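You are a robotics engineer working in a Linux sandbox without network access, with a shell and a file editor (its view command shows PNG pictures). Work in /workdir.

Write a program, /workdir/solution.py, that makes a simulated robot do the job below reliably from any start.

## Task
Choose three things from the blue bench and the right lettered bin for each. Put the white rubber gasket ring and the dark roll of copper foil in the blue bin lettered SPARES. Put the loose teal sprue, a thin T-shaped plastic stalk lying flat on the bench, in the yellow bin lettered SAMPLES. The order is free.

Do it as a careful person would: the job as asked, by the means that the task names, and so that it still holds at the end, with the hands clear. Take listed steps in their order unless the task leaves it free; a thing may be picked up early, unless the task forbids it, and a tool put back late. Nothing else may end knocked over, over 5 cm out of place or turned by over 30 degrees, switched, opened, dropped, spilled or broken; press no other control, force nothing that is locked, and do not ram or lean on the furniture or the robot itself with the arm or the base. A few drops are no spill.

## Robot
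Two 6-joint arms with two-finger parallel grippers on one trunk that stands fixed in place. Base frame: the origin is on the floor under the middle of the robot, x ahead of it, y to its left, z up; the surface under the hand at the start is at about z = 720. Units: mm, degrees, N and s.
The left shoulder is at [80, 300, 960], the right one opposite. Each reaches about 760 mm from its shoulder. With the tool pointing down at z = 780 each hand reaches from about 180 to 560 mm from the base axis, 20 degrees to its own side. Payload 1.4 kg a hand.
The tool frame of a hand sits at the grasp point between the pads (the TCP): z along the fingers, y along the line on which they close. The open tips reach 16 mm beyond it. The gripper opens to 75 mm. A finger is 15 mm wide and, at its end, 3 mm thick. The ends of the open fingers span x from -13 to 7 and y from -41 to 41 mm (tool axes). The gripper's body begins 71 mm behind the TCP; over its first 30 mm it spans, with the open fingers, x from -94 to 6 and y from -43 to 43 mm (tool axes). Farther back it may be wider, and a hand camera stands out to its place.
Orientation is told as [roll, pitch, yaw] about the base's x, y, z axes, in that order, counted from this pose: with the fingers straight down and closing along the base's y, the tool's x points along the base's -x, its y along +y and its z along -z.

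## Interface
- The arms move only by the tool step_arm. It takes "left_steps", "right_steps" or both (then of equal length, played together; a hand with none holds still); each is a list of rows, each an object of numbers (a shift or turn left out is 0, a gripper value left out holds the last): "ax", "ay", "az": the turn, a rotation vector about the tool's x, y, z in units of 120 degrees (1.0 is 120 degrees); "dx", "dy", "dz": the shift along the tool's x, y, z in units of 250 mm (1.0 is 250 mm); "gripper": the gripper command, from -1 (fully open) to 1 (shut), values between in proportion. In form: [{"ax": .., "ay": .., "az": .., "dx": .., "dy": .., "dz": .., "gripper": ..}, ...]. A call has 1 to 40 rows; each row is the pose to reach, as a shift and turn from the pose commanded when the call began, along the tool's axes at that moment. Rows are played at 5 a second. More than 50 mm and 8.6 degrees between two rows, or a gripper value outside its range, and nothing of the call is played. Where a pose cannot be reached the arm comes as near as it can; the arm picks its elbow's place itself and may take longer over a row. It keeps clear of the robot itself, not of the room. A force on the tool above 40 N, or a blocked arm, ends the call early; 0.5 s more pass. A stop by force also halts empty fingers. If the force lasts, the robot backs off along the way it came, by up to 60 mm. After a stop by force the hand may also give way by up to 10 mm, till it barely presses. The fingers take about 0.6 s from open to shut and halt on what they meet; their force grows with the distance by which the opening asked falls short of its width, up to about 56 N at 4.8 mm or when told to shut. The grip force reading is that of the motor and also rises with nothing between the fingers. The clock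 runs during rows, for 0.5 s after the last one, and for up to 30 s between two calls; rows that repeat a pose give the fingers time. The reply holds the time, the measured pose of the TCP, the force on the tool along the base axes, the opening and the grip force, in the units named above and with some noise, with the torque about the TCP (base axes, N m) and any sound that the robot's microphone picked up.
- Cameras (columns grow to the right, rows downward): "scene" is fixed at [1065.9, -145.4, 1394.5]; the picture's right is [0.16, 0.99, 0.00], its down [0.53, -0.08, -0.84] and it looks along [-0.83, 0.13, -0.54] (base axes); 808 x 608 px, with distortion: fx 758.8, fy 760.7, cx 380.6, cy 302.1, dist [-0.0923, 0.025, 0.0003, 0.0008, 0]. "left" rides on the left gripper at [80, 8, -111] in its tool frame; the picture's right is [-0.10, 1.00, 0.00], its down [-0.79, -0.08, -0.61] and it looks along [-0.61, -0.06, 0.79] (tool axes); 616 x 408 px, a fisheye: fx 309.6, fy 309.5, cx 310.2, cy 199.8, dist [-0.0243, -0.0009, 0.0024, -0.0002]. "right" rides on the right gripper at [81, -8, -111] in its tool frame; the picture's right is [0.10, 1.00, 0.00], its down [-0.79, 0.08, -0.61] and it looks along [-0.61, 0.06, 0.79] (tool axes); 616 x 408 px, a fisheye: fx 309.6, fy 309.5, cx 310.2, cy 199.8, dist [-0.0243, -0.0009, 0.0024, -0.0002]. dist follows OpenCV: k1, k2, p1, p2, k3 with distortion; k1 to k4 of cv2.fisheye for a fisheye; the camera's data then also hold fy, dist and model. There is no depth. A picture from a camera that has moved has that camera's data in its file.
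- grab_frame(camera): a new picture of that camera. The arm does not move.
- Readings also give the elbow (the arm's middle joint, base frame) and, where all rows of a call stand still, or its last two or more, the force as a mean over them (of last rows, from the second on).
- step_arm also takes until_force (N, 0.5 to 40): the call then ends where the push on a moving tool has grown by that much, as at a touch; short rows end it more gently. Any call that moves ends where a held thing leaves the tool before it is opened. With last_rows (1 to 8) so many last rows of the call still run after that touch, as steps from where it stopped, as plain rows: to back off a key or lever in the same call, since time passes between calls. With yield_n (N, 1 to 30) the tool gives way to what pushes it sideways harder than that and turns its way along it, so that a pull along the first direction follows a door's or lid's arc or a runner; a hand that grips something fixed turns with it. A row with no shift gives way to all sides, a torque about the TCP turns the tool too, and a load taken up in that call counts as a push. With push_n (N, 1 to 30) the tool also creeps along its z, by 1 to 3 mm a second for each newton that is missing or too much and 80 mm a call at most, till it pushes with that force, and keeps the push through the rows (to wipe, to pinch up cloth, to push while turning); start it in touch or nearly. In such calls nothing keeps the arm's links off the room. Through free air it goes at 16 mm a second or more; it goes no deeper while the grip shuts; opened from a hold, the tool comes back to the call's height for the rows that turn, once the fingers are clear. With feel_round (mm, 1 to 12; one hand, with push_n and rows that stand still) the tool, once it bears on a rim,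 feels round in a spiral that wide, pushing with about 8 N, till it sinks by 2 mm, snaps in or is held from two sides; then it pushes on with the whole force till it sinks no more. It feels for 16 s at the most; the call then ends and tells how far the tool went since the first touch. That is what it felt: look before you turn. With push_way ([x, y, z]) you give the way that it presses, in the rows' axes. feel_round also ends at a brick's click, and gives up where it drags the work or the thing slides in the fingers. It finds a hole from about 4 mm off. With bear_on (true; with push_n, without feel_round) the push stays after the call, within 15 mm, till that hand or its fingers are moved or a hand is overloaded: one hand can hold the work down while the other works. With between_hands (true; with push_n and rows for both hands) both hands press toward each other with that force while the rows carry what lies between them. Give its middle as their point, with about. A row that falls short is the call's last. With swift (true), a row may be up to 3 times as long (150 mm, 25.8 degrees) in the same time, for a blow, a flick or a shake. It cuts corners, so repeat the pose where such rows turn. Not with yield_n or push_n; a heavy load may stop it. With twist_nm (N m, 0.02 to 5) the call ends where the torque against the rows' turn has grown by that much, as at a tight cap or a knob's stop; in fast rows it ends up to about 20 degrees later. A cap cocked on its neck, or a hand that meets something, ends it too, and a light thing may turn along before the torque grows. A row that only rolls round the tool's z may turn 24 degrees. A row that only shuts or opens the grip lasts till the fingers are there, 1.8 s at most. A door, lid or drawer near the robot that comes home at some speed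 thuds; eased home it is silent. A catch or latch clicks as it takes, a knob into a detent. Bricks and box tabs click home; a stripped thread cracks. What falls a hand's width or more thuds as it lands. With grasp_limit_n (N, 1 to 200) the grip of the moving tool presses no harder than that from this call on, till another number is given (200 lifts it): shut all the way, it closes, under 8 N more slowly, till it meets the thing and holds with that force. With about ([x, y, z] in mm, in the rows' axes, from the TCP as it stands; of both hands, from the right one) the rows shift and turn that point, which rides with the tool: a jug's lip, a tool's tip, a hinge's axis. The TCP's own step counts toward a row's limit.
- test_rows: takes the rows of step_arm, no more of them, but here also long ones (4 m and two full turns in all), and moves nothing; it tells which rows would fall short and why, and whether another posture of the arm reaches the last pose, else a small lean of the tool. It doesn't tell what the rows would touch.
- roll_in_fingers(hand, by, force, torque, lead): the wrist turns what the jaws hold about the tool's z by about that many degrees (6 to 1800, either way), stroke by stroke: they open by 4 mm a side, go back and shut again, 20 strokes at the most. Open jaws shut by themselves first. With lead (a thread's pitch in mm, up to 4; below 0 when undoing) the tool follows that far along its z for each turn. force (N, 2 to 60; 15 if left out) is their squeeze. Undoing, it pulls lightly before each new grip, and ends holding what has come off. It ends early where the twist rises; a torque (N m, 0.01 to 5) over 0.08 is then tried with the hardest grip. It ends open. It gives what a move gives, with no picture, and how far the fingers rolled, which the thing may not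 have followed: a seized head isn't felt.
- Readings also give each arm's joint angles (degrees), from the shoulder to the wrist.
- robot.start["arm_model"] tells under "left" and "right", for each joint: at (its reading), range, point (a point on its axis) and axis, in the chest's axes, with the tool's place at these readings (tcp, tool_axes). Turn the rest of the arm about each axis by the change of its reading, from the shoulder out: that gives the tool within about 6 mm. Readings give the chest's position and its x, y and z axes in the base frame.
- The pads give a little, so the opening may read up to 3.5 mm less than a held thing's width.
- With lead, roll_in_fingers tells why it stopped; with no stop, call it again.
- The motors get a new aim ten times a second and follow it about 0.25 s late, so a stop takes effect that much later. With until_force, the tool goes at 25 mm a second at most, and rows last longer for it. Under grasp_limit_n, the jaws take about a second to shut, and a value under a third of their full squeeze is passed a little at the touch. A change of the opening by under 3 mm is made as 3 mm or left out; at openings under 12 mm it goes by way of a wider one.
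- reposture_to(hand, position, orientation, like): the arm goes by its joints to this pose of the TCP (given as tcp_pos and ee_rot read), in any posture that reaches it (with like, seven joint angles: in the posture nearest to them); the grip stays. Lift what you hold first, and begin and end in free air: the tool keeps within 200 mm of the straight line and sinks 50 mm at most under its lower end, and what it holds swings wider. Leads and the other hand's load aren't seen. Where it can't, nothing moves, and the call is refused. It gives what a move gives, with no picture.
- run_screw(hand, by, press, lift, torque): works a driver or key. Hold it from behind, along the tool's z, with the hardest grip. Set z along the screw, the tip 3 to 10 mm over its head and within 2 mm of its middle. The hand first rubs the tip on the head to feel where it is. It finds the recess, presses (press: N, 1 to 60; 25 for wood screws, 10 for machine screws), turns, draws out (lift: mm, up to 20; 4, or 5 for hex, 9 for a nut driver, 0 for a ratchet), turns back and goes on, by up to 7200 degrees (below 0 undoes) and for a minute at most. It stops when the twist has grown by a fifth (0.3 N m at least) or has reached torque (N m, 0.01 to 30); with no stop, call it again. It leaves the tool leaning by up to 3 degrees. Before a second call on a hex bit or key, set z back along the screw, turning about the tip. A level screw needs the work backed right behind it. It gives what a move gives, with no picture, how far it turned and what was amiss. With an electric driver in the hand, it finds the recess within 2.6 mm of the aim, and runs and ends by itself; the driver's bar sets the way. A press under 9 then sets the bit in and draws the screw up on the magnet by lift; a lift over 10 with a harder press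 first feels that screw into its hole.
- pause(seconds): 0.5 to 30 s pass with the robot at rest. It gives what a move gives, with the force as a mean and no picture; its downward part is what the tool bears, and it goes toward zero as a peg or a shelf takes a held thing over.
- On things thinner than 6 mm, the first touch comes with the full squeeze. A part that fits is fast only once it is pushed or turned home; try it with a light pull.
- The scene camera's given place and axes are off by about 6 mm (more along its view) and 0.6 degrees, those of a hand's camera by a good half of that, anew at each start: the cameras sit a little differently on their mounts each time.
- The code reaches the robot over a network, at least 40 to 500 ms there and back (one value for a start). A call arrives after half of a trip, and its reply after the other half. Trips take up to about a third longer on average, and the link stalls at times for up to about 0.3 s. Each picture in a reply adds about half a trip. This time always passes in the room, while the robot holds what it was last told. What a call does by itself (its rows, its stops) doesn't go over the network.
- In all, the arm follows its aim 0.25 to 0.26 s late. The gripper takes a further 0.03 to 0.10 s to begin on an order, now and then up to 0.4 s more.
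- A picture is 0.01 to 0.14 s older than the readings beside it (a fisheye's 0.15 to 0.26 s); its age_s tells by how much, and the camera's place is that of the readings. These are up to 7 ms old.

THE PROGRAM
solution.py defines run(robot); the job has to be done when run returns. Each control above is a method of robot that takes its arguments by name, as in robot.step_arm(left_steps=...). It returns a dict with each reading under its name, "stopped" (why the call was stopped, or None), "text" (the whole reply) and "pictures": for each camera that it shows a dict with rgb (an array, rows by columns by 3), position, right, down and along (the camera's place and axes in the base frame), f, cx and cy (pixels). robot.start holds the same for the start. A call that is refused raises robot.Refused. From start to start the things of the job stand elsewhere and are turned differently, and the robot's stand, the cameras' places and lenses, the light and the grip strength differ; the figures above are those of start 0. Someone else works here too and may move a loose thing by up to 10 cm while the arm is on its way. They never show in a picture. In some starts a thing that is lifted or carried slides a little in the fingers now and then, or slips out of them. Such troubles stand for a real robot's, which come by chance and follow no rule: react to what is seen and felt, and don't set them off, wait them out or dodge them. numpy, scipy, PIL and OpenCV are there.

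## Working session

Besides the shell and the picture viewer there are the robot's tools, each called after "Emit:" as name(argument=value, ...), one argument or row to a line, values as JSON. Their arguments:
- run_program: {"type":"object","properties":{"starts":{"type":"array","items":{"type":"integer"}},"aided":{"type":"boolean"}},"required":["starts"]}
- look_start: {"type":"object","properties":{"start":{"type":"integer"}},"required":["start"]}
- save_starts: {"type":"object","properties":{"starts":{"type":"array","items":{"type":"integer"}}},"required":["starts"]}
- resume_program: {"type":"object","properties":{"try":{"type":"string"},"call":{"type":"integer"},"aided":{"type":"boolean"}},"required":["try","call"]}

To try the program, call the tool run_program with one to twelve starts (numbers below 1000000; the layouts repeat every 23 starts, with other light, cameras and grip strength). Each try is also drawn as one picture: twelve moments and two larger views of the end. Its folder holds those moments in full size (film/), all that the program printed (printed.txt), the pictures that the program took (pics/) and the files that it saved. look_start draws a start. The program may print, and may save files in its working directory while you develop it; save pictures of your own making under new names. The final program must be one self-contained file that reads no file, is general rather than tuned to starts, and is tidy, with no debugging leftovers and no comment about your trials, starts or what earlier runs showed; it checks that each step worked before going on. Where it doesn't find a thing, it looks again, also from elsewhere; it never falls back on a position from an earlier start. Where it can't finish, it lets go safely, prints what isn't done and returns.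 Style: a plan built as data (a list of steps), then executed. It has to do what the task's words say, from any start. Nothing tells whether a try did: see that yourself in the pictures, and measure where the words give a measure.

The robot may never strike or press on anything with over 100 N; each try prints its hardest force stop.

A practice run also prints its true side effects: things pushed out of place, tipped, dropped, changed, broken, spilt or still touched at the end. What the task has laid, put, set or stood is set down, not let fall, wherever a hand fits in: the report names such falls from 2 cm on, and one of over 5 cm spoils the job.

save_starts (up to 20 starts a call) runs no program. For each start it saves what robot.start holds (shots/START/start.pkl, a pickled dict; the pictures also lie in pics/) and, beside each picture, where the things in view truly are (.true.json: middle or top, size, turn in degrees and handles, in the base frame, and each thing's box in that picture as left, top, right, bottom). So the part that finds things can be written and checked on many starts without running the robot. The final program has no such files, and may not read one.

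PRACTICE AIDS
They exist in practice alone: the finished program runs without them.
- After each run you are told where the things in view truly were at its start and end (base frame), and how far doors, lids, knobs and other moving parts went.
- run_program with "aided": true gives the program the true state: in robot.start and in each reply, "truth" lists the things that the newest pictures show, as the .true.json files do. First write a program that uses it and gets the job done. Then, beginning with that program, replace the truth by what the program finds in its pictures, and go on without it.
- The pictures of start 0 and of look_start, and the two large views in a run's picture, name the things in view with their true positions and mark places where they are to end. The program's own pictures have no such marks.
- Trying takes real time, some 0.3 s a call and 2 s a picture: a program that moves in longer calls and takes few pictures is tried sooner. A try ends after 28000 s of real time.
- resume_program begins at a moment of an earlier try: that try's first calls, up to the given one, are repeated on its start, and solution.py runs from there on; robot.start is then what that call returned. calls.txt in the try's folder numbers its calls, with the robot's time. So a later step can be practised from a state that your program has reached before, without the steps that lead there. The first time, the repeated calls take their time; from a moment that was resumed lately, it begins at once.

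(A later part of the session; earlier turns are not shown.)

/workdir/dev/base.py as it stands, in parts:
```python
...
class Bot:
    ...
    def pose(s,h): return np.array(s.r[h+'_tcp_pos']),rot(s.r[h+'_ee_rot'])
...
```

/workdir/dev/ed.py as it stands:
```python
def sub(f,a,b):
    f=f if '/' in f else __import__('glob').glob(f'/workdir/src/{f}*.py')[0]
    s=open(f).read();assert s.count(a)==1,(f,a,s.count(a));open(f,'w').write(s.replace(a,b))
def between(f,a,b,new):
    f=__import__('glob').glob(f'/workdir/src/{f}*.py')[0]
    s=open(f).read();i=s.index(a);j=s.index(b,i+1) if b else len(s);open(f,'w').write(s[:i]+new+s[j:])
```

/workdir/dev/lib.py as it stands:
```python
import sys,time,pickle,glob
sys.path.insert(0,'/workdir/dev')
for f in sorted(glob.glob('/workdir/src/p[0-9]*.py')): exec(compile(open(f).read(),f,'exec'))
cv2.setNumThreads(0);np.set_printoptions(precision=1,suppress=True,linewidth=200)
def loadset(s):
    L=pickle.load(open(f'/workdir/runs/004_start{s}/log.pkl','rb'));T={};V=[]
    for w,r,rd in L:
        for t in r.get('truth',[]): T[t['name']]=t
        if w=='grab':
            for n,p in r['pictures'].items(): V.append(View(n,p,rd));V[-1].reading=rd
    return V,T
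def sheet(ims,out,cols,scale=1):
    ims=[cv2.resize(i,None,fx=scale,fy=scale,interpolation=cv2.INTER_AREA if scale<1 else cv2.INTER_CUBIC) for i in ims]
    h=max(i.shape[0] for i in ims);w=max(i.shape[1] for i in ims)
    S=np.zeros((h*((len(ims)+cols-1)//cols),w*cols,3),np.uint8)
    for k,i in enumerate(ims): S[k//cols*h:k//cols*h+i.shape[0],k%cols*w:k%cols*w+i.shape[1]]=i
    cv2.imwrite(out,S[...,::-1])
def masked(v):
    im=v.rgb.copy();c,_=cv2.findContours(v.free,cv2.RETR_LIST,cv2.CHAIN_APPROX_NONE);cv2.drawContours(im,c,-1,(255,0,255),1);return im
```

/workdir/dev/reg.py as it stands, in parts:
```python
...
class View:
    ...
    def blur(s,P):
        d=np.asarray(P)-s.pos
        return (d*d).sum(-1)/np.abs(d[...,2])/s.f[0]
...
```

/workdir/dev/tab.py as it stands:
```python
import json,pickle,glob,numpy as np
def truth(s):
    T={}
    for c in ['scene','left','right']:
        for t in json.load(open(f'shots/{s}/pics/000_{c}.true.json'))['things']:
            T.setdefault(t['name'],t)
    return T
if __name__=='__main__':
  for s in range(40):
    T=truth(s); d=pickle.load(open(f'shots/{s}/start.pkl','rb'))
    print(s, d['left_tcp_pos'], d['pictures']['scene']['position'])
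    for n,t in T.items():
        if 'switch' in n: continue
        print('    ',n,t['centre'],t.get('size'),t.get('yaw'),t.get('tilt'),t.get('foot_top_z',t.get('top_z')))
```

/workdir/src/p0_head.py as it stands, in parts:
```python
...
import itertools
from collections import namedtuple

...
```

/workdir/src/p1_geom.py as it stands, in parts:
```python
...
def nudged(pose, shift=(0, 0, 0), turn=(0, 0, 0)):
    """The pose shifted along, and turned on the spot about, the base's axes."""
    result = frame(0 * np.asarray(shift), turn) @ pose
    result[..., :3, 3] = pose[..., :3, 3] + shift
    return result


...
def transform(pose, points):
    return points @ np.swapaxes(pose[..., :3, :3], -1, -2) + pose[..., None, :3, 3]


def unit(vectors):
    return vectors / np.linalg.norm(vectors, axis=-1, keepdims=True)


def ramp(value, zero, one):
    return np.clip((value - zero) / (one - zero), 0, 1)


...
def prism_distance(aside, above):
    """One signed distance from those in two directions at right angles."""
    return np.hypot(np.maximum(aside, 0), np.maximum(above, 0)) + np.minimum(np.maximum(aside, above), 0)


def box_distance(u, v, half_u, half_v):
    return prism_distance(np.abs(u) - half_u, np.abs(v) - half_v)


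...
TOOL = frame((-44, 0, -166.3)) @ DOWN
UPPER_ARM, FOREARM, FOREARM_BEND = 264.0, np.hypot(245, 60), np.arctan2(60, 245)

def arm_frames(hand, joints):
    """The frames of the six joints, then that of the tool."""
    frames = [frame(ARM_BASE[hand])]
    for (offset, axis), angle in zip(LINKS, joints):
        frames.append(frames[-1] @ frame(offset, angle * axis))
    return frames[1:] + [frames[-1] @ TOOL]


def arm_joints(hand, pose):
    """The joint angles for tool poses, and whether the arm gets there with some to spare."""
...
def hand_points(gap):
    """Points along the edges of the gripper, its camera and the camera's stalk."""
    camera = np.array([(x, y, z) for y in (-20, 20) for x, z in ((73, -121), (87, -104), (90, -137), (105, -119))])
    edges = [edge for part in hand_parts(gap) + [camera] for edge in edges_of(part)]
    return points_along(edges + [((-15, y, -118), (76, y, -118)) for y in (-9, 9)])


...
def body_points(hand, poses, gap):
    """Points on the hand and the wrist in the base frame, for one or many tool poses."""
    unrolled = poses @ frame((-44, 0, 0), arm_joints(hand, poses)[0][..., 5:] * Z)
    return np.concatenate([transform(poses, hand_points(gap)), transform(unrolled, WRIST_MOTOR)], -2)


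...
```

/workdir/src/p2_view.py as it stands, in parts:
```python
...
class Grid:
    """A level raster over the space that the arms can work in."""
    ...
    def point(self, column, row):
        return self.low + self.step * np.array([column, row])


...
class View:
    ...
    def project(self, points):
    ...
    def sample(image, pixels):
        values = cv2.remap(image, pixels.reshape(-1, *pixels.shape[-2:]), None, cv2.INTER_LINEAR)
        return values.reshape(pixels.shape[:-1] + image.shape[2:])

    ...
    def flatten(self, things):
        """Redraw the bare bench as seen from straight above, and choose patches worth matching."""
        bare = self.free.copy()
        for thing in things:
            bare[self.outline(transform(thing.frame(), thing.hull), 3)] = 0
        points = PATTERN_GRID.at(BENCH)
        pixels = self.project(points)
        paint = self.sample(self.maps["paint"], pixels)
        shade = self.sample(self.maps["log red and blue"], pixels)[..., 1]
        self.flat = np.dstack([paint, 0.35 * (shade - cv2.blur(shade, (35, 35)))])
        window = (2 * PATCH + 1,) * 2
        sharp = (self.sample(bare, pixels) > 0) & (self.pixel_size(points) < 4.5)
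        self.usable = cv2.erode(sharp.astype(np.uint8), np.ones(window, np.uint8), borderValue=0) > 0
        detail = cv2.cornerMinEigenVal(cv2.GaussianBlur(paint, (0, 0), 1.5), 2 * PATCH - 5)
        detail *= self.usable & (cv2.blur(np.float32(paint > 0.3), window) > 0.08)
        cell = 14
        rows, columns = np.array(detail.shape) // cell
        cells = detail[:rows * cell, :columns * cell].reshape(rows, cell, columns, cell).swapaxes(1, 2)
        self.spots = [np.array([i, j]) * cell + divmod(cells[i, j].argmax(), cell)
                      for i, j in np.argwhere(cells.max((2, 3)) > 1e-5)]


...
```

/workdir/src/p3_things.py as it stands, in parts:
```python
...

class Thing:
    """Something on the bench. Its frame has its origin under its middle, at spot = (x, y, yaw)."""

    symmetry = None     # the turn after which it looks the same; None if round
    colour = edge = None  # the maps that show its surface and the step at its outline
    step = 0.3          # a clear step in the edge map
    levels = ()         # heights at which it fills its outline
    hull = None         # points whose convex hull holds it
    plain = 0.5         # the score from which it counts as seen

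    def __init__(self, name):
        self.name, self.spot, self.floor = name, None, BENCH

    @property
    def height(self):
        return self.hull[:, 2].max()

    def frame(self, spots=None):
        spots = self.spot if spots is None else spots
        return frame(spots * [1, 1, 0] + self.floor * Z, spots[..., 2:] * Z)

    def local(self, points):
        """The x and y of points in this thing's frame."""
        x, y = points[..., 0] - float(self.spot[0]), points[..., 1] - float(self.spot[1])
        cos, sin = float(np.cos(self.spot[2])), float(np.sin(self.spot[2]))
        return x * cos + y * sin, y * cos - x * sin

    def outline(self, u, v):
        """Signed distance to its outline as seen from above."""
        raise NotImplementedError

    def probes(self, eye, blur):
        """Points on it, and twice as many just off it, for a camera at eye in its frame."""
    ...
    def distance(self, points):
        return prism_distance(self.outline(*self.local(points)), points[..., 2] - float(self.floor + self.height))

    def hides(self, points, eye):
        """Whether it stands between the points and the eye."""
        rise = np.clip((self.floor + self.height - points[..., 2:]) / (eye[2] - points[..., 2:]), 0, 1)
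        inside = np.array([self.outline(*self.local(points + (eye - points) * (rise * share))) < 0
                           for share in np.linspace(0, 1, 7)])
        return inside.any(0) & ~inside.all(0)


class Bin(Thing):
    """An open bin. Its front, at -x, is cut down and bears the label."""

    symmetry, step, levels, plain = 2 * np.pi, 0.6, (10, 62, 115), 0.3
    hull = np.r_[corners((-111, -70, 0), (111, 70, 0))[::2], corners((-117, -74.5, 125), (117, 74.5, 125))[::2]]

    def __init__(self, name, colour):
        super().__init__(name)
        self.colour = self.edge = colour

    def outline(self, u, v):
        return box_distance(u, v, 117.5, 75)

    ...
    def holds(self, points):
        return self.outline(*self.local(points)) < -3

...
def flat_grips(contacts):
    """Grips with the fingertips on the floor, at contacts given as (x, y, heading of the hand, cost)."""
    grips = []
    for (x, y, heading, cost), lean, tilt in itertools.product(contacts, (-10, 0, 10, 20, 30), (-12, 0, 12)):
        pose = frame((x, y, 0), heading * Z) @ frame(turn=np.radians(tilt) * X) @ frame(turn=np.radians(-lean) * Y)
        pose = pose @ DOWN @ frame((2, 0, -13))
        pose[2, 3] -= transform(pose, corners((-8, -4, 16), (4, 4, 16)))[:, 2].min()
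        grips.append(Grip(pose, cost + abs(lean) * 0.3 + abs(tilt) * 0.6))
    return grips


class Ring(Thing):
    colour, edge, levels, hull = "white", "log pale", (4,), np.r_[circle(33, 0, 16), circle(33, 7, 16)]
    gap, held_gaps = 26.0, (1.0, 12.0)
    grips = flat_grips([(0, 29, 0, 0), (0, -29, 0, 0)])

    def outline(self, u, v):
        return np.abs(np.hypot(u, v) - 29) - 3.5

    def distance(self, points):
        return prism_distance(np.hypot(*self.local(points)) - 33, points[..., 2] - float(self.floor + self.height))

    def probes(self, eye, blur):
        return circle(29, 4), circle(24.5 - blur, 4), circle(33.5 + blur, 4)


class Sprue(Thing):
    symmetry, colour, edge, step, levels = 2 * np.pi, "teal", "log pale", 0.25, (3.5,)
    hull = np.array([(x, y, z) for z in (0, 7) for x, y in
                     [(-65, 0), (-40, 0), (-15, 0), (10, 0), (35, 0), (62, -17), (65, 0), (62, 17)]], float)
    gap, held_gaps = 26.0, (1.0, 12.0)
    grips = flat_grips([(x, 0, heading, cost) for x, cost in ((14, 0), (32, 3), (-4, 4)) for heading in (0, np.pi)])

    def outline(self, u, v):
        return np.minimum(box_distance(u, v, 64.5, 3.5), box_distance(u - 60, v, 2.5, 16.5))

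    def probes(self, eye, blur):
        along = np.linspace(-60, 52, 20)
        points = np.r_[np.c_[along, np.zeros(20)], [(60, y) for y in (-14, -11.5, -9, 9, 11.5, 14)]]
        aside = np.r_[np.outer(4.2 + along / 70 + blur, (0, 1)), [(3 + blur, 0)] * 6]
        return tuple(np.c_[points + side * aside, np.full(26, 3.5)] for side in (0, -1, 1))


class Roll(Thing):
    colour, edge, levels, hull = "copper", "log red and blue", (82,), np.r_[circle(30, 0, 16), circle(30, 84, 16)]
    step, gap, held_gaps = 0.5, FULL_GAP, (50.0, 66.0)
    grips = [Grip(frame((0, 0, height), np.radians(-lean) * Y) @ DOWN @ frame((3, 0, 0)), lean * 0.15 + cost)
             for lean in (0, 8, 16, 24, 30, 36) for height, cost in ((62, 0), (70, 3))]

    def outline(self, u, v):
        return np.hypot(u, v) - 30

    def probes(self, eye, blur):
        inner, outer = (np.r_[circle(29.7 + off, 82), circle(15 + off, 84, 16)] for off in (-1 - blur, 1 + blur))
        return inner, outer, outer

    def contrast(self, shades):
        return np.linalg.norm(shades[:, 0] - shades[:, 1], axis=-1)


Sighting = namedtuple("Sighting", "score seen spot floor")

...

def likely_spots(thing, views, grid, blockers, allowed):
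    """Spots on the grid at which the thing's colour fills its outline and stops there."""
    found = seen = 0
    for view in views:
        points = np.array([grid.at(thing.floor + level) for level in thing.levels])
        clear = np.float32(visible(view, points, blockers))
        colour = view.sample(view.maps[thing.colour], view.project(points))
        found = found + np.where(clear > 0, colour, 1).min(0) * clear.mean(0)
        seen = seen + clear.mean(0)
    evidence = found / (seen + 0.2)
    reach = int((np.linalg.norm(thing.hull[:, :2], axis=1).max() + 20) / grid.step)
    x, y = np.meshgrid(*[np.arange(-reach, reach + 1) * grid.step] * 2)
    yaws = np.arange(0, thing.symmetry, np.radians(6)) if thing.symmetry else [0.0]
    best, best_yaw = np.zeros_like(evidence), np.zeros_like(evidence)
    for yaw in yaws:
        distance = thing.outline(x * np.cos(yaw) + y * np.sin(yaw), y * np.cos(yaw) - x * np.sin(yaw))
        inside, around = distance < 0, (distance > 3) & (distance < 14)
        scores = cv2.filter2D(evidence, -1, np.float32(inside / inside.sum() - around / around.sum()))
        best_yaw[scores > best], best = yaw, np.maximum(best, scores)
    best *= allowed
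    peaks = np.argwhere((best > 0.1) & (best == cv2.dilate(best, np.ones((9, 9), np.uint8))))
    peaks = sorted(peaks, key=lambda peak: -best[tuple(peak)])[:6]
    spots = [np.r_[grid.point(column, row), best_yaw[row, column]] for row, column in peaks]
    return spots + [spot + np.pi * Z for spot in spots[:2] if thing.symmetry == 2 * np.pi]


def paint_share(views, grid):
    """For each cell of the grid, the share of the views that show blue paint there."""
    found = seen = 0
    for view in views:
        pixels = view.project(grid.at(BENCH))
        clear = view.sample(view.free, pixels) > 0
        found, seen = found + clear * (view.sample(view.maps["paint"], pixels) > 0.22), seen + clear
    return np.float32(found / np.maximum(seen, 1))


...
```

View /workdir/view/a.png

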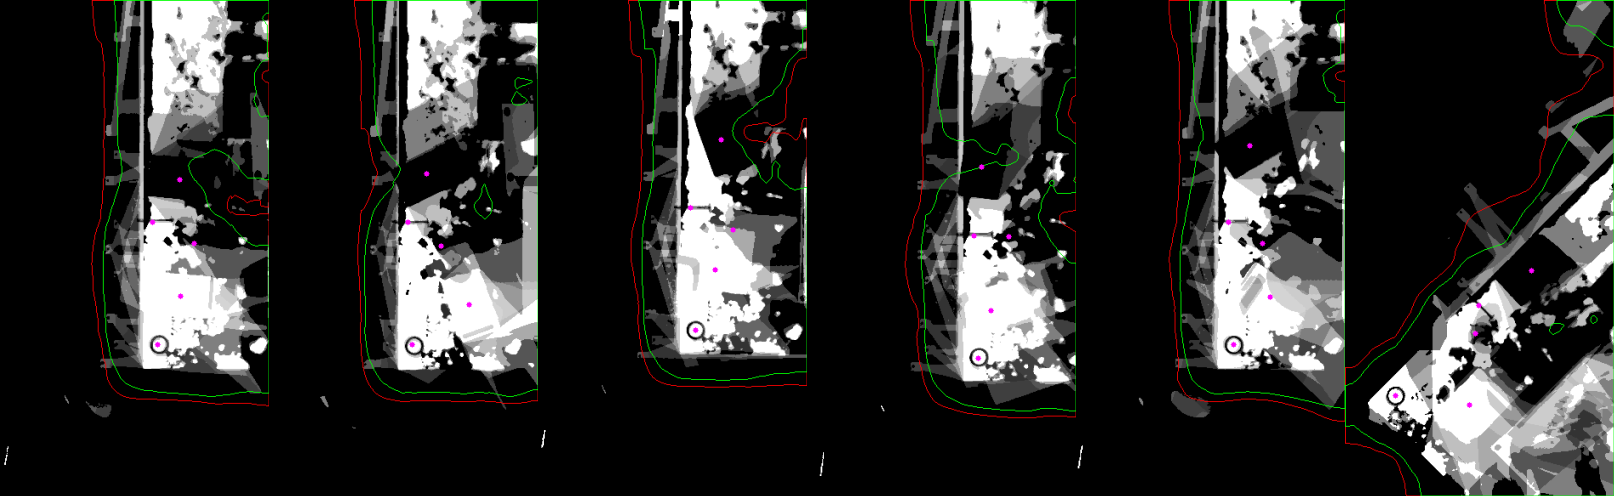

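```bash
cd /workdir && python3 - <<'E'
import sys;sys.path.insert(0,'dev')
from ed import *
sub('p1','''    for (offset, axis), angle in zip(LINKS, joints):
        frames.append(frames[-1] @ frame(offset, angle * axis))''','''    for (offset, axis), angle in zip(LINKS, np.transpose(joints)):
        frames.append(frames[-1] @ frame(offset, np.multiply.outer(angle, axis)))''')
sub('p3','''    def local(self, points):''','''    def put(self, seat):
        """Take it to stand in this frame."""
        self.spot, self.floor = np.r_[seat[:2, 3], np.arctan2(seat[1, 0], seat[0, 0])], seat[2, 3]

    def local(self, points):''')
between('p3','def likely_spots','def paint_share','''def likely_spots(thing, views, blockers, allowed):
    """Spots at which the thing's colour fills its outline and stops there."""
    found = seen = 0
    for view in views:
        points = np.array([SEARCH_GRID.at(BENCH + level) for level in thing.levels])
        clear = np.float32(visible(view, points, blockers))
        colour = view.sample(view.maps[thing.colour], view.project(points))
        found = found + np.where(clear > 0, colour, 1).min(0) * clear.mean(0)
        seen = seen + clear.mean(0)
    evidence = found / (seen + 0.2)
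    reach = int((np.linalg.norm(thing.hull[:, :2], axis=1).max() + 20) / SEARCH_GRID.step)
    x, y = np.meshgrid(*[np.arange(-reach, reach + 1) * SEARCH_GRID.step] * 2)
    best, best_yaw = np.zeros_like(evidence), np.zeros_like(evidence)
    for yaw in [0.0] if thing.round else np.radians(np.arange(0, 360, 6)):
        distance = thing.outline(x * np.cos(yaw) + y * np.sin(yaw), y * np.cos(yaw) - x * np.sin(yaw))
        inside, around = distance < 0, (distance > 3) & (distance < 14)
        scores = cv2.filter2D(evidence, -1, np.float32(inside / inside.sum() - around / around.sum()))
        best_yaw[scores > best], best = yaw, np.maximum(best, scores)
    best *= allowed
    peaks = np.argwhere((best > 0.08) & (best == cv2.dilate(best, np.ones((9, 9), np.uint8))))
    peaks = sorted(peaks, key=lambda peak: -best[tuple(peak)])[:6]
    spots = [np.r_[SEARCH_GRID.point(column, row), best_yaw[row, column]] for row, column in peaks]
    return spots + [spot + np.pi * Z for spot in spots[:3] if not thing.round]


''')
between('p3','def paint_share',None,'''def merit(sighting):
    return sighting.score * min(1, sighting.seen + 0.35)


def search(thing, views, blockers, bins, allowed):
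    """The best sighting of a thing on the bench or in one of the bins."""
    sightings = [Sighting(0, 0, None)]
    for spot in likely_spots(thing, views, blockers, allowed):
        floor = BIN_FLOOR if any(container.holds(spot) for container in bins) else BENCH
        sightings.append(refine(thing, views, frame(np.r_[spot[:2], floor], spot[2] * Z), blockers))
    return max(sightings, key=merit)


def paint_share(views):
    """For each cell of the search grid, the share of the views that show blue paint there."""
    found = seen = 0
    for view in views:
        pixels = view.project(SEARCH_GRID.at(BENCH))
        clear = view.sample(view.free, pixels) > 0
        found, seen = found + clear * (view.sample(view.maps["paint"], pixels) > 0.22), seen + clear
    return np.float32(found / np.maximum(seen, 1))


def bench_area(paint):
    """The cells of the search grid that lie on or next to the bench, within the arms' reach."""
    hull = cv2.convexHull(cv2.findNonZero(np.uint8(cv2.blur(paint, (15, 15)) > 0.7 * paint.max())))
    area = cv2.dilate(cv2.fillConvexPoly(np.zeros(paint.shape, np.uint8), hull, 1), np.ones((21, 21), np.uint8))
    points = SEARCH_GRID.at(BENCH)[..., :2]
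    return (area > 0) & (np.min([np.linalg.norm(points - base[:2], axis=-1) for base in ARM_BASE.values()], 0) < 700)
''')
between('p3','class Thing:','    def outline(self, u, v):','''class Thing:
    """Something on the bench. Its seat is its frame, with the origin under its middle."""

    round = False         # whether its yaw is of no account
    colour = edge = None  # the maps that show its surface and the step at its outline
    step = 0.3            # a clear step in the edge map
    levels = ()           # heights at which it fills its outline
    hull = None           # points whose convex hull holds it
    plain = 0.45          # the score from which it counts as seen
    strides = (3, 1.6, 0.8, 0.5)  # the steps by which it is fitted

    def __init__(self, name):
        self.name, self.seat = name, None

    @property
    def top(self):
        return float(self.seat[2, 3] + self.hull[:, 2].max())

    def local(self, points):
        """The x and y of points in this thing's frame."""
        (cos, _, _, x), (sin, _, _, y) = self.seat[:2].tolist()
        x, y = points[..., 0] - x, points[..., 1] - y
        return x * cos + y * sin, y * cos - x * sin

''')
s=open('src/p3_things.py').read()
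s=s.replace('float(self.floor + self.height)','self.top').replace('self.floor + self.height','self.top')
s=s.replace('    symmetry, step, levels, plain = 2 * np.pi, 0.6, (10, 62, 115), 0.3','    step, levels, plain, strides = 0.6, (10, 62, 115), 0.35, (6, 3, 1.6, 0.8, 0.5)')
s=s.replace('    symmetry, colour, edge, step, levels = 2 * np.pi, "teal"','    colour, edge, step, levels = "teal"')
s=s.replace('    gap, held_gaps = 26.0, (1.0, 12.0)\n    grips = flat_grips([(0, 29','    round, gap, held_gaps = True, 26.0, (1.0, 12.0)\n    grips = flat_grips([(0, 29')
s=s.replace('    step, gap, held_gaps = 0.5,','    round, step, plain, gap, held_gaps = True, 0.5, 0.35,')
open('src/p3_things.py','w').write(s)
between('p3','Sighting = namedtuple','def likely_spots','''# ---------------------------------------------------------------- finding the things

SEARCH_GRID = Grid(3.0)
Sighting = namedtuple("Sighting", "score seen seat")


def visible(view, points, blockers):
    clear = view.sample(view.free, view.project(points)) > 0
    for blocker in blockers:
        clear &= ~blocker.hides(points, view.pose[:3, 3])
    return clear


def rate(thing, views, seat, shifts, blockers, blur=0.0):
    """How well the thing's outline shows at seats near one, and how much of it is in view."""
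    total, seen, best_share = np.zeros(len(shifts)), 0.0, 0.0
    for view in views:
        size = np.linalg.norm(seat[:3, 3] - view.pose[:3, 3]) / view.focal[0]
        probes = np.array(thing.probes(np.linalg.solve(seat, view.pose[:, 3])[:3], blur + size))
        clear = visible(view, transform(seat, probes), blockers).all(0)
        if clear.any():
            pixels = view.project(transform((seat @ shifts)[:, None], probes[:, clear]))
            contrast = thing.contrast(view.sample(view.maps[thing.edge], pixels))
            values = np.tanh(contrast / thing.step) * view.sample(view.maps[thing.colour], pixels[:, 0])
            weight = 1 / (0.6 + size)
            total += weight * values.sum(1) / len(clear)
            seen += weight * clear.mean()
            best_share = max(best_share, clear.mean())
    return total / max(seen, 1e-6), best_share


def sighting_at(thing, views, seat, blockers):
    scores, seen = rate(thing, views, seat, frame()[None], blockers)
    return Sighting(scores[0], seen, seat)


def refine(thing, views, seat, blockers):
    """The best fit of the thing near a seat."""
    steps = range(-2, 3)
    offsets = np.array(list(itertools.product(steps, steps, [0], [0], [0], [0] if thing.round else steps)))
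    for stride in thing.strides:
        trials = offsets * stride * [1, 1, 0, 0, 0, 1 / 70]
        scores = rate(thing, views, seat, frame(*np.hsplit(trials, 2)), blockers, max(stride - 1, 0))[0]
        seat = seat @ frame(*np.split(np.average(trials, 0, np.exp((scores - scores.max()) / 0.012)), 2))
    return sighting_at(thing, views, seat, blockers)


''')
sub('p2','transform(thing.frame(), thing.hull)','transform(thing.seat, thing.hull)')
E
cat > src/p4_plan.py <<'E'


# ---------------------------------------------------------------- choosing grips and places

TRAVEL_HEIGHT = RIM + 25  # nothing of a travelling hand or its load hangs lower
LEVEL = 20.0              # the rise from one pose of a column to the next
DETOUR = 45.0             # the cost of setting a thing down on the bench and taking it again
YAWS = frame(turn=np.outer(np.radians(np.arange(0, 360, 15)), Z))

Column = namedtuple("Column", "cost seat poses")  # the tool's poses from a thing's seat up to travel height
Transfer = namedtuple("Transfer", "cost hand grip pick place")


def crowding(room):
    return np.where(room > 3, 70 * np.exp(-np.abs(room) / 7), np.inf)


def room_around(points, obstacles):
    """The least distance from each set of points to the obstacles and to the robot's own beam."""
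    points = np.float32(points)
    beam = prism_distance(box_distance(points[..., 0] - 40, points[..., 1], 110, 420), points[..., 2] - 865)
    return np.min([beam] + [obstacle.distance(points) for obstacle in obstacles], 0).min(-1)


def pose_costs(hand, poses, gap, obstacles):
    """How awkward tool poses are for the arm and how tight for the hand."""
    joints, fits = arm_joints(hand, poses)
    costs = np.full(len(poses), np.inf)
    if fits.any():
        costs[fits] = (crowding(room_around(body_points(hand, poses[fits], gap), obstacles))
                       + 8 * ramp(-joints[fits, 2], 0.5, 0.95) + 1.5 * joints[fits, 5] ** 2)
    return costs


def within_reach(hand, pose):
    """The pose leant outward as little as the arm needs to get there, or None."""
    outward = unit((pose[:3, 3] - ARM_BASE[hand]) * [1, 1, 0])
    leant = nudged(pose, turn=np.outer(np.radians(np.arange(0, 50)), np.cross(outward, Z)))
    fits = arm_joints(hand, leant)[1]
    return leant[fits.argmax()] if fits.any() else None


def way_up(hand, pose, load):
    """Poses from this one straight up to travel height, with a load given by points in the tool frame."""
    poses = [pose]
    while transform(poses[-1], np.r_[hand_points(FULL_GAP), load])[:, 2].min() < TRAVEL_HEIGHT:
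        higher = nudged(poses[-1], LEVEL * Z)
        leant = within_reach(hand, higher)
        poses.append(higher if leant is None else leant)
    return np.array(poses)


def load_points(thing, grip):
    return transform(np.linalg.inv(grip.pose), thing.hull)


def hover_level(thing, grip):
    """The pose of a column at which the fingertips are well clear of the thing."""
    return int(np.ceil((thing.hull[:, 2].max() + 38 - grip.pose[2, 3]) / LEVEL))


def best_column(hand, thing, grip, seats, costs, obstacles, placing):
    """The cheapest way down to one of the seats, each of which has a cost of its own."""
    poses, load, best = seats @ grip.pose, load_points(thing, grip), Column(np.inf, None, None)
    bounds = costs + pose_costs(hand, poses, thing.gap, obstacles)
    for index in np.argsort(bounds)[:8]:
        if bounds[index] >= best.cost:
            break
        column = way_up(hand, poses[index], load)
        eye = transform(column[hover_level(thing, grip)], CAMERA[None])[0]
        hull = transform(seats[index], thing.hull)
        hidden = np.any([obstacle.hides(hull, eye) for obstacle in obstacles], 0).mean()
        tightest = pose_costs(hand, column[1:], thing.gap, obstacles).max()
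        cost = max(bounds[index], costs[index] + tightest - 6) + 30 * hidden
        if placing:
            cost += 0.3 * crowding(room_around(transform(column, load), obstacles).min())
        best = min(best, Column(cost, seats[index], column), key=lambda option: option.cost)
    return best


def own_seats(thing):
    return thing.seat @ YAWS if thing.round else thing.seat[None]


def seats_in(container, thing, obstacles):
    """The seats that a thing can take in a bin, and how tight each of them is."""
    places = frame([(u, v, BIN_FLOOR - BENCH) for u in range(-70, 71, 10) for v in range(-30, 31, 10)])
    seats = (container.seat @ places[:, None] @ YAWS).reshape(-1, 4, 4)
    costs = crowding(room_around(transform(seats, thing.hull), obstacles))
    return seats[np.isfinite(costs)], costs[np.isfinite(costs)]


def cost_to_follower(thing, seats, follower, container, obstacles):
    """For each seat of a round thing in a bin, how hard it then is to set another round thing beside it."""
    obstacles = [obstacle for obstacle in obstacles if obstacle is not follower]
    other_seats, tightness = seats_in(container, follower, obstacles)
    costs = tightness + np.min([
        grip.cost + pose_costs(hand, other_seats @ grip.pose, follower.gap, obstacles)
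        + min(DETOUR, pose_costs(hand, own_seats(follower) @ grip.pose, follower.gap, obstacles).min())
        for hand in HANDS for grip in follower.grips], 0, initial=300)
    apart = np.linalg.norm(seats[:, None, :2, 3] - other_seats[:, :2, 3], axis=-1)
    return np.min(costs + crowding(apart - thing.hull[:, 0].max() - follower.hull[:, 0].max()), 1, initial=300)


def seats_on_bench(thing, container, paint, obstacles):
    """Seats on bare paint from which the arm nearest to a bin can take the thing on."""
    base = min(ARM_BASE.values(), key=lambda base: np.linalg.norm(base - container.seat[:3, 3]))
    size = 2 * int((thing.hull[:, 0].max() + 10) / SEARCH_GRID.step) + 1
    points = SEARCH_GRID.at(BENCH)[::8, ::8][cv2.blur(paint, (size, size))[::8, ::8] > 0.7]
    room = room_around(points[:, None], obstacles) - thing.hull[:, 0].max()
    costs = crowding(room / 3) + 0.3 * np.abs(np.linalg.norm((points - base)[:, :2], axis=1) - 390)
    chosen = np.argsort(costs)[:40]
    return (frame(points[chosen])[:, None] @ YAWS).reshape(-1, 4, 4), np.repeat(costs[chosen], len(YAWS))


def best_transfer(thing, seats, costs, obstacles, doubts):
    """The cheapest hand, grip and columns that take the thing to one of the seats.

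    doubts adds to the cost of each (hand, grip number) that has already failed.
    """
    picks, own, best = [], own_seats(thing), Transfer(np.inf, None, None, None, None)
    for hand, (number, grip) in itertools.product(HANDS, enumerate(thing.grips)):
        pick = best_column(hand, thing, grip, own, np.zeros(len(own)), obstacles, False)
        picks.append(Transfer(pick.cost + grip.cost + doubts[hand, number], hand, number, pick, None))
    for option in sorted(picks, key=lambda option: option.cost):
        if option.cost + costs.min(initial=np.inf) < best.cost:
            place = best_column(option.hand, thing, thing.grips[option.grip], seats, costs, obstacles, True)
            best = min(best, option._replace(cost=option.cost + place.cost, place=place), key=lambda t: t.cost)
    return best
E
python3 - <<'E'
import sys;sys.path.insert(0,'dev')
from ed import *
sub('p1','''UPPER_ARM, FOREARM,''','''CAMERA = np.array([80.0, 0, -111])  # in the tool frame, roughly
UPPER_ARM, FOREARM,''')
sub('p0','from collections import namedtuple','from collections import Counter, namedtuple')
sub('p3','(-10, 0, 10, 20, 30), (-12, 0, 12))','(-20, -10, 0, 10, 20, 30), (-12, 0, 12))')
E
cat > dev/t22.py <<'E'
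exec(open('/workdir/dev/lib.py').read())
from tab import truth
NAMES={'sample bin':SAMPLES,'spares bin':SPARES,'roll of copper foil':ROLL,'gasket ring':RING,'plastic sprue':SPRUE}
def world(T):
    W={SAMPLES:Bin(SAMPLES,'yellow'),SPARES:Bin(SPARES,'blue'),ROLL:Roll(ROLL),RING:Ring(RING),SPRUE:Sprue(SPRUE)}
    for n,m in NAMES.items():
        if n in T: W[m].seat=frame(np.r_[T[n]['centre'][:2],BENCH],np.radians(T[n].get('yaw',0)+90)*Z)
    return W
def describe(t,thing,b,obs):
    if not np.isfinite(t.cost): return 'NONE'
    g=thing.grips[t.grip];z=g.pose[:3,2]
    r=[room_around(body_points(t.hand,c.poses,thing.gap),obs).min() for c in (t.pick,t.place)]
    rl=room_around(transform(t.place.poses,load_points(thing,g)),obs).min()
    top=[np.degrees(np.arccos(-c.poses[-1][2,2])) for c in (t.pick,t.place)]
    return f'{t.hand[0]} c{t.cost:3.0f} ln{np.degrees(np.arcsin(g.pose[2,0]))*-1:3.0f},{np.degrees(np.arcsin(g.pose[2,1])):3.0f} top{top[0]:.0f},{top[1]:.0f} room{r[0]:3.0f},{r[1]:3.0f},{rl:3.0f} uv{np.array(b.local(t.place.seat[:3,3])).round().astype(int)}'
if __name__=='__main__':
  for s in map(int,sys.argv[1:]):
    T=truth(s)
    if s+23<40: T={**truth(s+23),**T}
    W=world(T);t0=time.time();out=[]
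    if any(t.seat is None for t in W.values()): print(s,'missing');continue
    for n,b in ((RING,SPARES),(ROLL,SPARES),(SPRUE,SAMPLES)):
        th=W[n];obs=[o for o in W.values() if o is not th]
        seats,costs=seats_in(W[b],th,obs)
        if n==RING: f=cost_to_follower(th,seats,W[ROLL],W[b],obs);costs=costs+f-f.min()
        t=best_transfer(th,seats,costs,obs,Counter());out.append(describe(t,th,W[b],obs))
        if np.isfinite(t.cost): th.seat=t.place.seat
    print(s,' | '.join(out),f'{time.time()-t0:.0f}s',flush=True)
E
(timeout 550 python3 dev/t22.py 0 1 2 3 4 5 6 7 8 9 10 11 > o1 2>&1 & timeout 550 python3 dev/t22.py 12 13 14 15 16 17 18 19 20 21 22 > o2 2>&1; wait; cat o1 o2 )
```

```text
0 l c 26 ln-20,  0 top19,10 room 83, 11, 22 uv[50 10] | l c 17 ln 30,  0 top32,30 room 40, 18, 27 uv[-40  10] | r c  8 ln 10,  0 top10,10 room 48, 22, 33 uv[-10   0] 17s
1 l c 37 ln-10,-12 top16,16 room 34, 18, 24 uv[-50  10] | l c 18 ln 24,  0 top24,24 room 59, 14, 20 uv[ 30 -10] | r c  9 ln 10,  0 top10,10 room 79, 22, 33 uv[-10   0] 11s
2 l c 29 ln-10,  0 top6,10 room 51, 14, 14 uv[50 20] | l c 28 ln 36,  0 top45,36 room 45, 19, 27 uv[-40 -10] | r c  9 ln 10,  0 top10,10 room 61, 22, 33 uv[-10   0] 12s
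3 l c 31 ln-10,  0 top10,10 room 44, 13, 14 uv[-60 -20] | l c 18 ln 30,  0 top33,30 room 28, 24, 22 uv[20 10] | r c  8 ln 10,  0 top10,10 room 89, 22, 33 uv[-10   0] 22s
4 l c 31 ln-10,  0 top10,5 room 74, 13, 14 uv[-60 -20] | l c 18 ln 24,  0 top24,25 room 54, 14, 27 uv[ 30 -10] | r c 36 ln 10,-12 top16,16 room 10, 18, 30 uv[-10 -20] 20s
/workdir/dev/t22.py:14: RuntimeWarning: invalid value encountered in arccos
  top=[np.degrees(np.arccos(-c.poses[-1][2,2])) for c in (t.pick,t.place)]
5 l c 27 ln-10,  0 top10,7 room 34, 14, 14 uv[50 20] | l c 24 ln 30,  0 top39,30 room 32, 18, 27 uv[-40 -10] | r c 16 ln  0,  0 top0,nan room 34, 12, 30 uv[ 10 -10] 14s
6 l c 27 ln-20,  0 top19,18 room 47, 11, 22 uv[ 50 -10] | l c 17 ln 16,  0 top16,16 room 33, 17, 28 uv[-40   0] | r c 10 ln  0,  0 top0,0 room 78, 24, 33 uv[-10   0] 16s
7 l c 30 ln-10,  0 top10,10 room 53, 15, 14 uv[-60 -20] | l c 18 ln 30,  0 top32,30 room 25, 24, 22 uv[20 10] | r c  8 ln 10,  0 top10,10 room 36, 22, 33 uv[-10   0] 13s
8 l c 27 ln-10,  0 top10,8 room 89, 14, 14 uv[50 20] | l c 16 ln 24,  0 top29,24 room 36, 17, 27 uv[-40  10] | r c  9 ln 10,  0 top10,10 room 30, 22, 33 uv[-10   0] 12s
9 l c 30 ln-10,  0 top10,10 room 62, 14, 14 uv[50 20] | l c 12 ln 24,  0 top24,24 room 45, 17, 27 uv[-40  10] | r c 28 ln  0,  0 top0,0 room 12, 12, 30 uv[10 10] 13s
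10 l c 29 ln-10,  0 top10,10 room121, 14, 14 uv[-60 -20] | l c 19 ln 16,  0 top16,16 room 32, 14, 27 uv[ 30 -10] | r c 14 ln  0,  0 top0,0 room 47, 12, 30 uv[10 10] 14s
11 l c 29 ln 20,  0 top20,20 room109, 15, 14 uv[-60  20] | r c 27 ln 30,  0 top34,35 room 25, 16, 23 uv[ 20 -10] | r c 10 ln  0,  0 top0,0 room 62, 24, 33 uv[-10   0] 11s
12 l c 26 ln-10,  0 top5,6 room 42, 14, 14 uv[50 20] | l c 20 ln 30,  0 top37,30 room 59, 18, 27 uv[-40 -10] | r c 11 ln 10,  0 top10,10 room 74, 22, 33 uv[-10   0] 15s
13 l c 31 ln-10,  0 top10,10 room 28, 15, 14 uv[-60 -20] | l c 20 ln 30,  0 top37,30 room 30, 24, 22 uv[20 10] | r c  8 ln 10,  0 top10,10 room 39, 22, 33 uv[-10   0] 14s
/workdir/dev/t22.py:14: RuntimeWarning: invalid value encountered in arccos
  top=[np.degrees(np.arccos(-c.poses[-1][2,2])) for c in (t.pick,t.place)]
14 l c 46 ln  0,  0 topnan,6 room 45, 13, 14 uv[50 20] | l c 35 ln 30,  0 top37,35 room 59, 10, 23 uv[-30 -10] | r c  8 ln 10,  0 top10,10 room 69, 22, 33 uv[-10   0] 13s
15 l c 28 ln-10,  0 top10,10 room 29, 14, 14 uv[-60 -20] | l c 18 ln 24,  0 top29,24 room 68, 19, 23 uv[20 10] | r c 22 ln 10,-12 top16,16 room 31, 18, 30 uv[-10 -20] 21s
16 l c 32 ln-10,  0 top10,10 room 23, 15, 14 uv[-60 -20] | l c 28 ln 36,  0 top43,36 room 33, 19, 22 uv[20 10] | r c  8 ln 10,  0 top10,10 room 42, 22, 33 uv[-10   0] 17s
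17 l c 29 ln-10,  0 top10,8 room 86, 15, 14 uv[-60 -20] | l c 20 ln 24,  0 top24,24 room 19, 14, 27 uv[ 30 -10] | r c  8 ln 10,  0 top10,10 room 85, 22, 33 uv[-10   0] 17s
18 l c 30 ln-10,  0 top10,10 room 48, 15, 14 uv[-60  20] | l c 14 ln 24,  0 top24,24 room 38, 24, 22 uv[ 20 -10] | l c 27 ln 20,  0 top20,20 room 48, 12, 23 uv[-20  10] 19s
19 l c 29 ln-10,  0 top10,10 room 54, 14, 14 uv[50 20] | l c 11 ln 24,  0 top24,24 room 54, 17, 27 uv[-40  10] | r c 11 ln  0,  0 top0,0 room 61, 24, 33 uv[-10   0] 9s
20 l c 28 ln-10,  0 top10,10 room 70, 15, 14 uv[-60 -20] | l c 17 ln 24,  0 top24,24 room 32, 14, 27 uv[ 30 -10] | r c 10 ln  0,  0 top0,0 room 53, 24, 33 uv[-10   0] 13s
21 l c 31 ln-10,  0 top10,10 room 33, 14, 14 uv[50 20] | l c 13 ln 24,  0 top29,24 room 34, 17, 27 uv[-40 -10] | r c 12 ln  0,  0 top0,0 room 63, 24, 33 uv[-10   0] 13s
22 l c 30 ln-10,  0 top10,10 room 38, 14, 14 uv[50 20] | l c 11 ln 24,  0 top24,24 room 51, 17, 27 uv[-40  10] | r c 20 ln  0,  0 top0,nan room 18, 12, 30 uv[10 10] 14s
```

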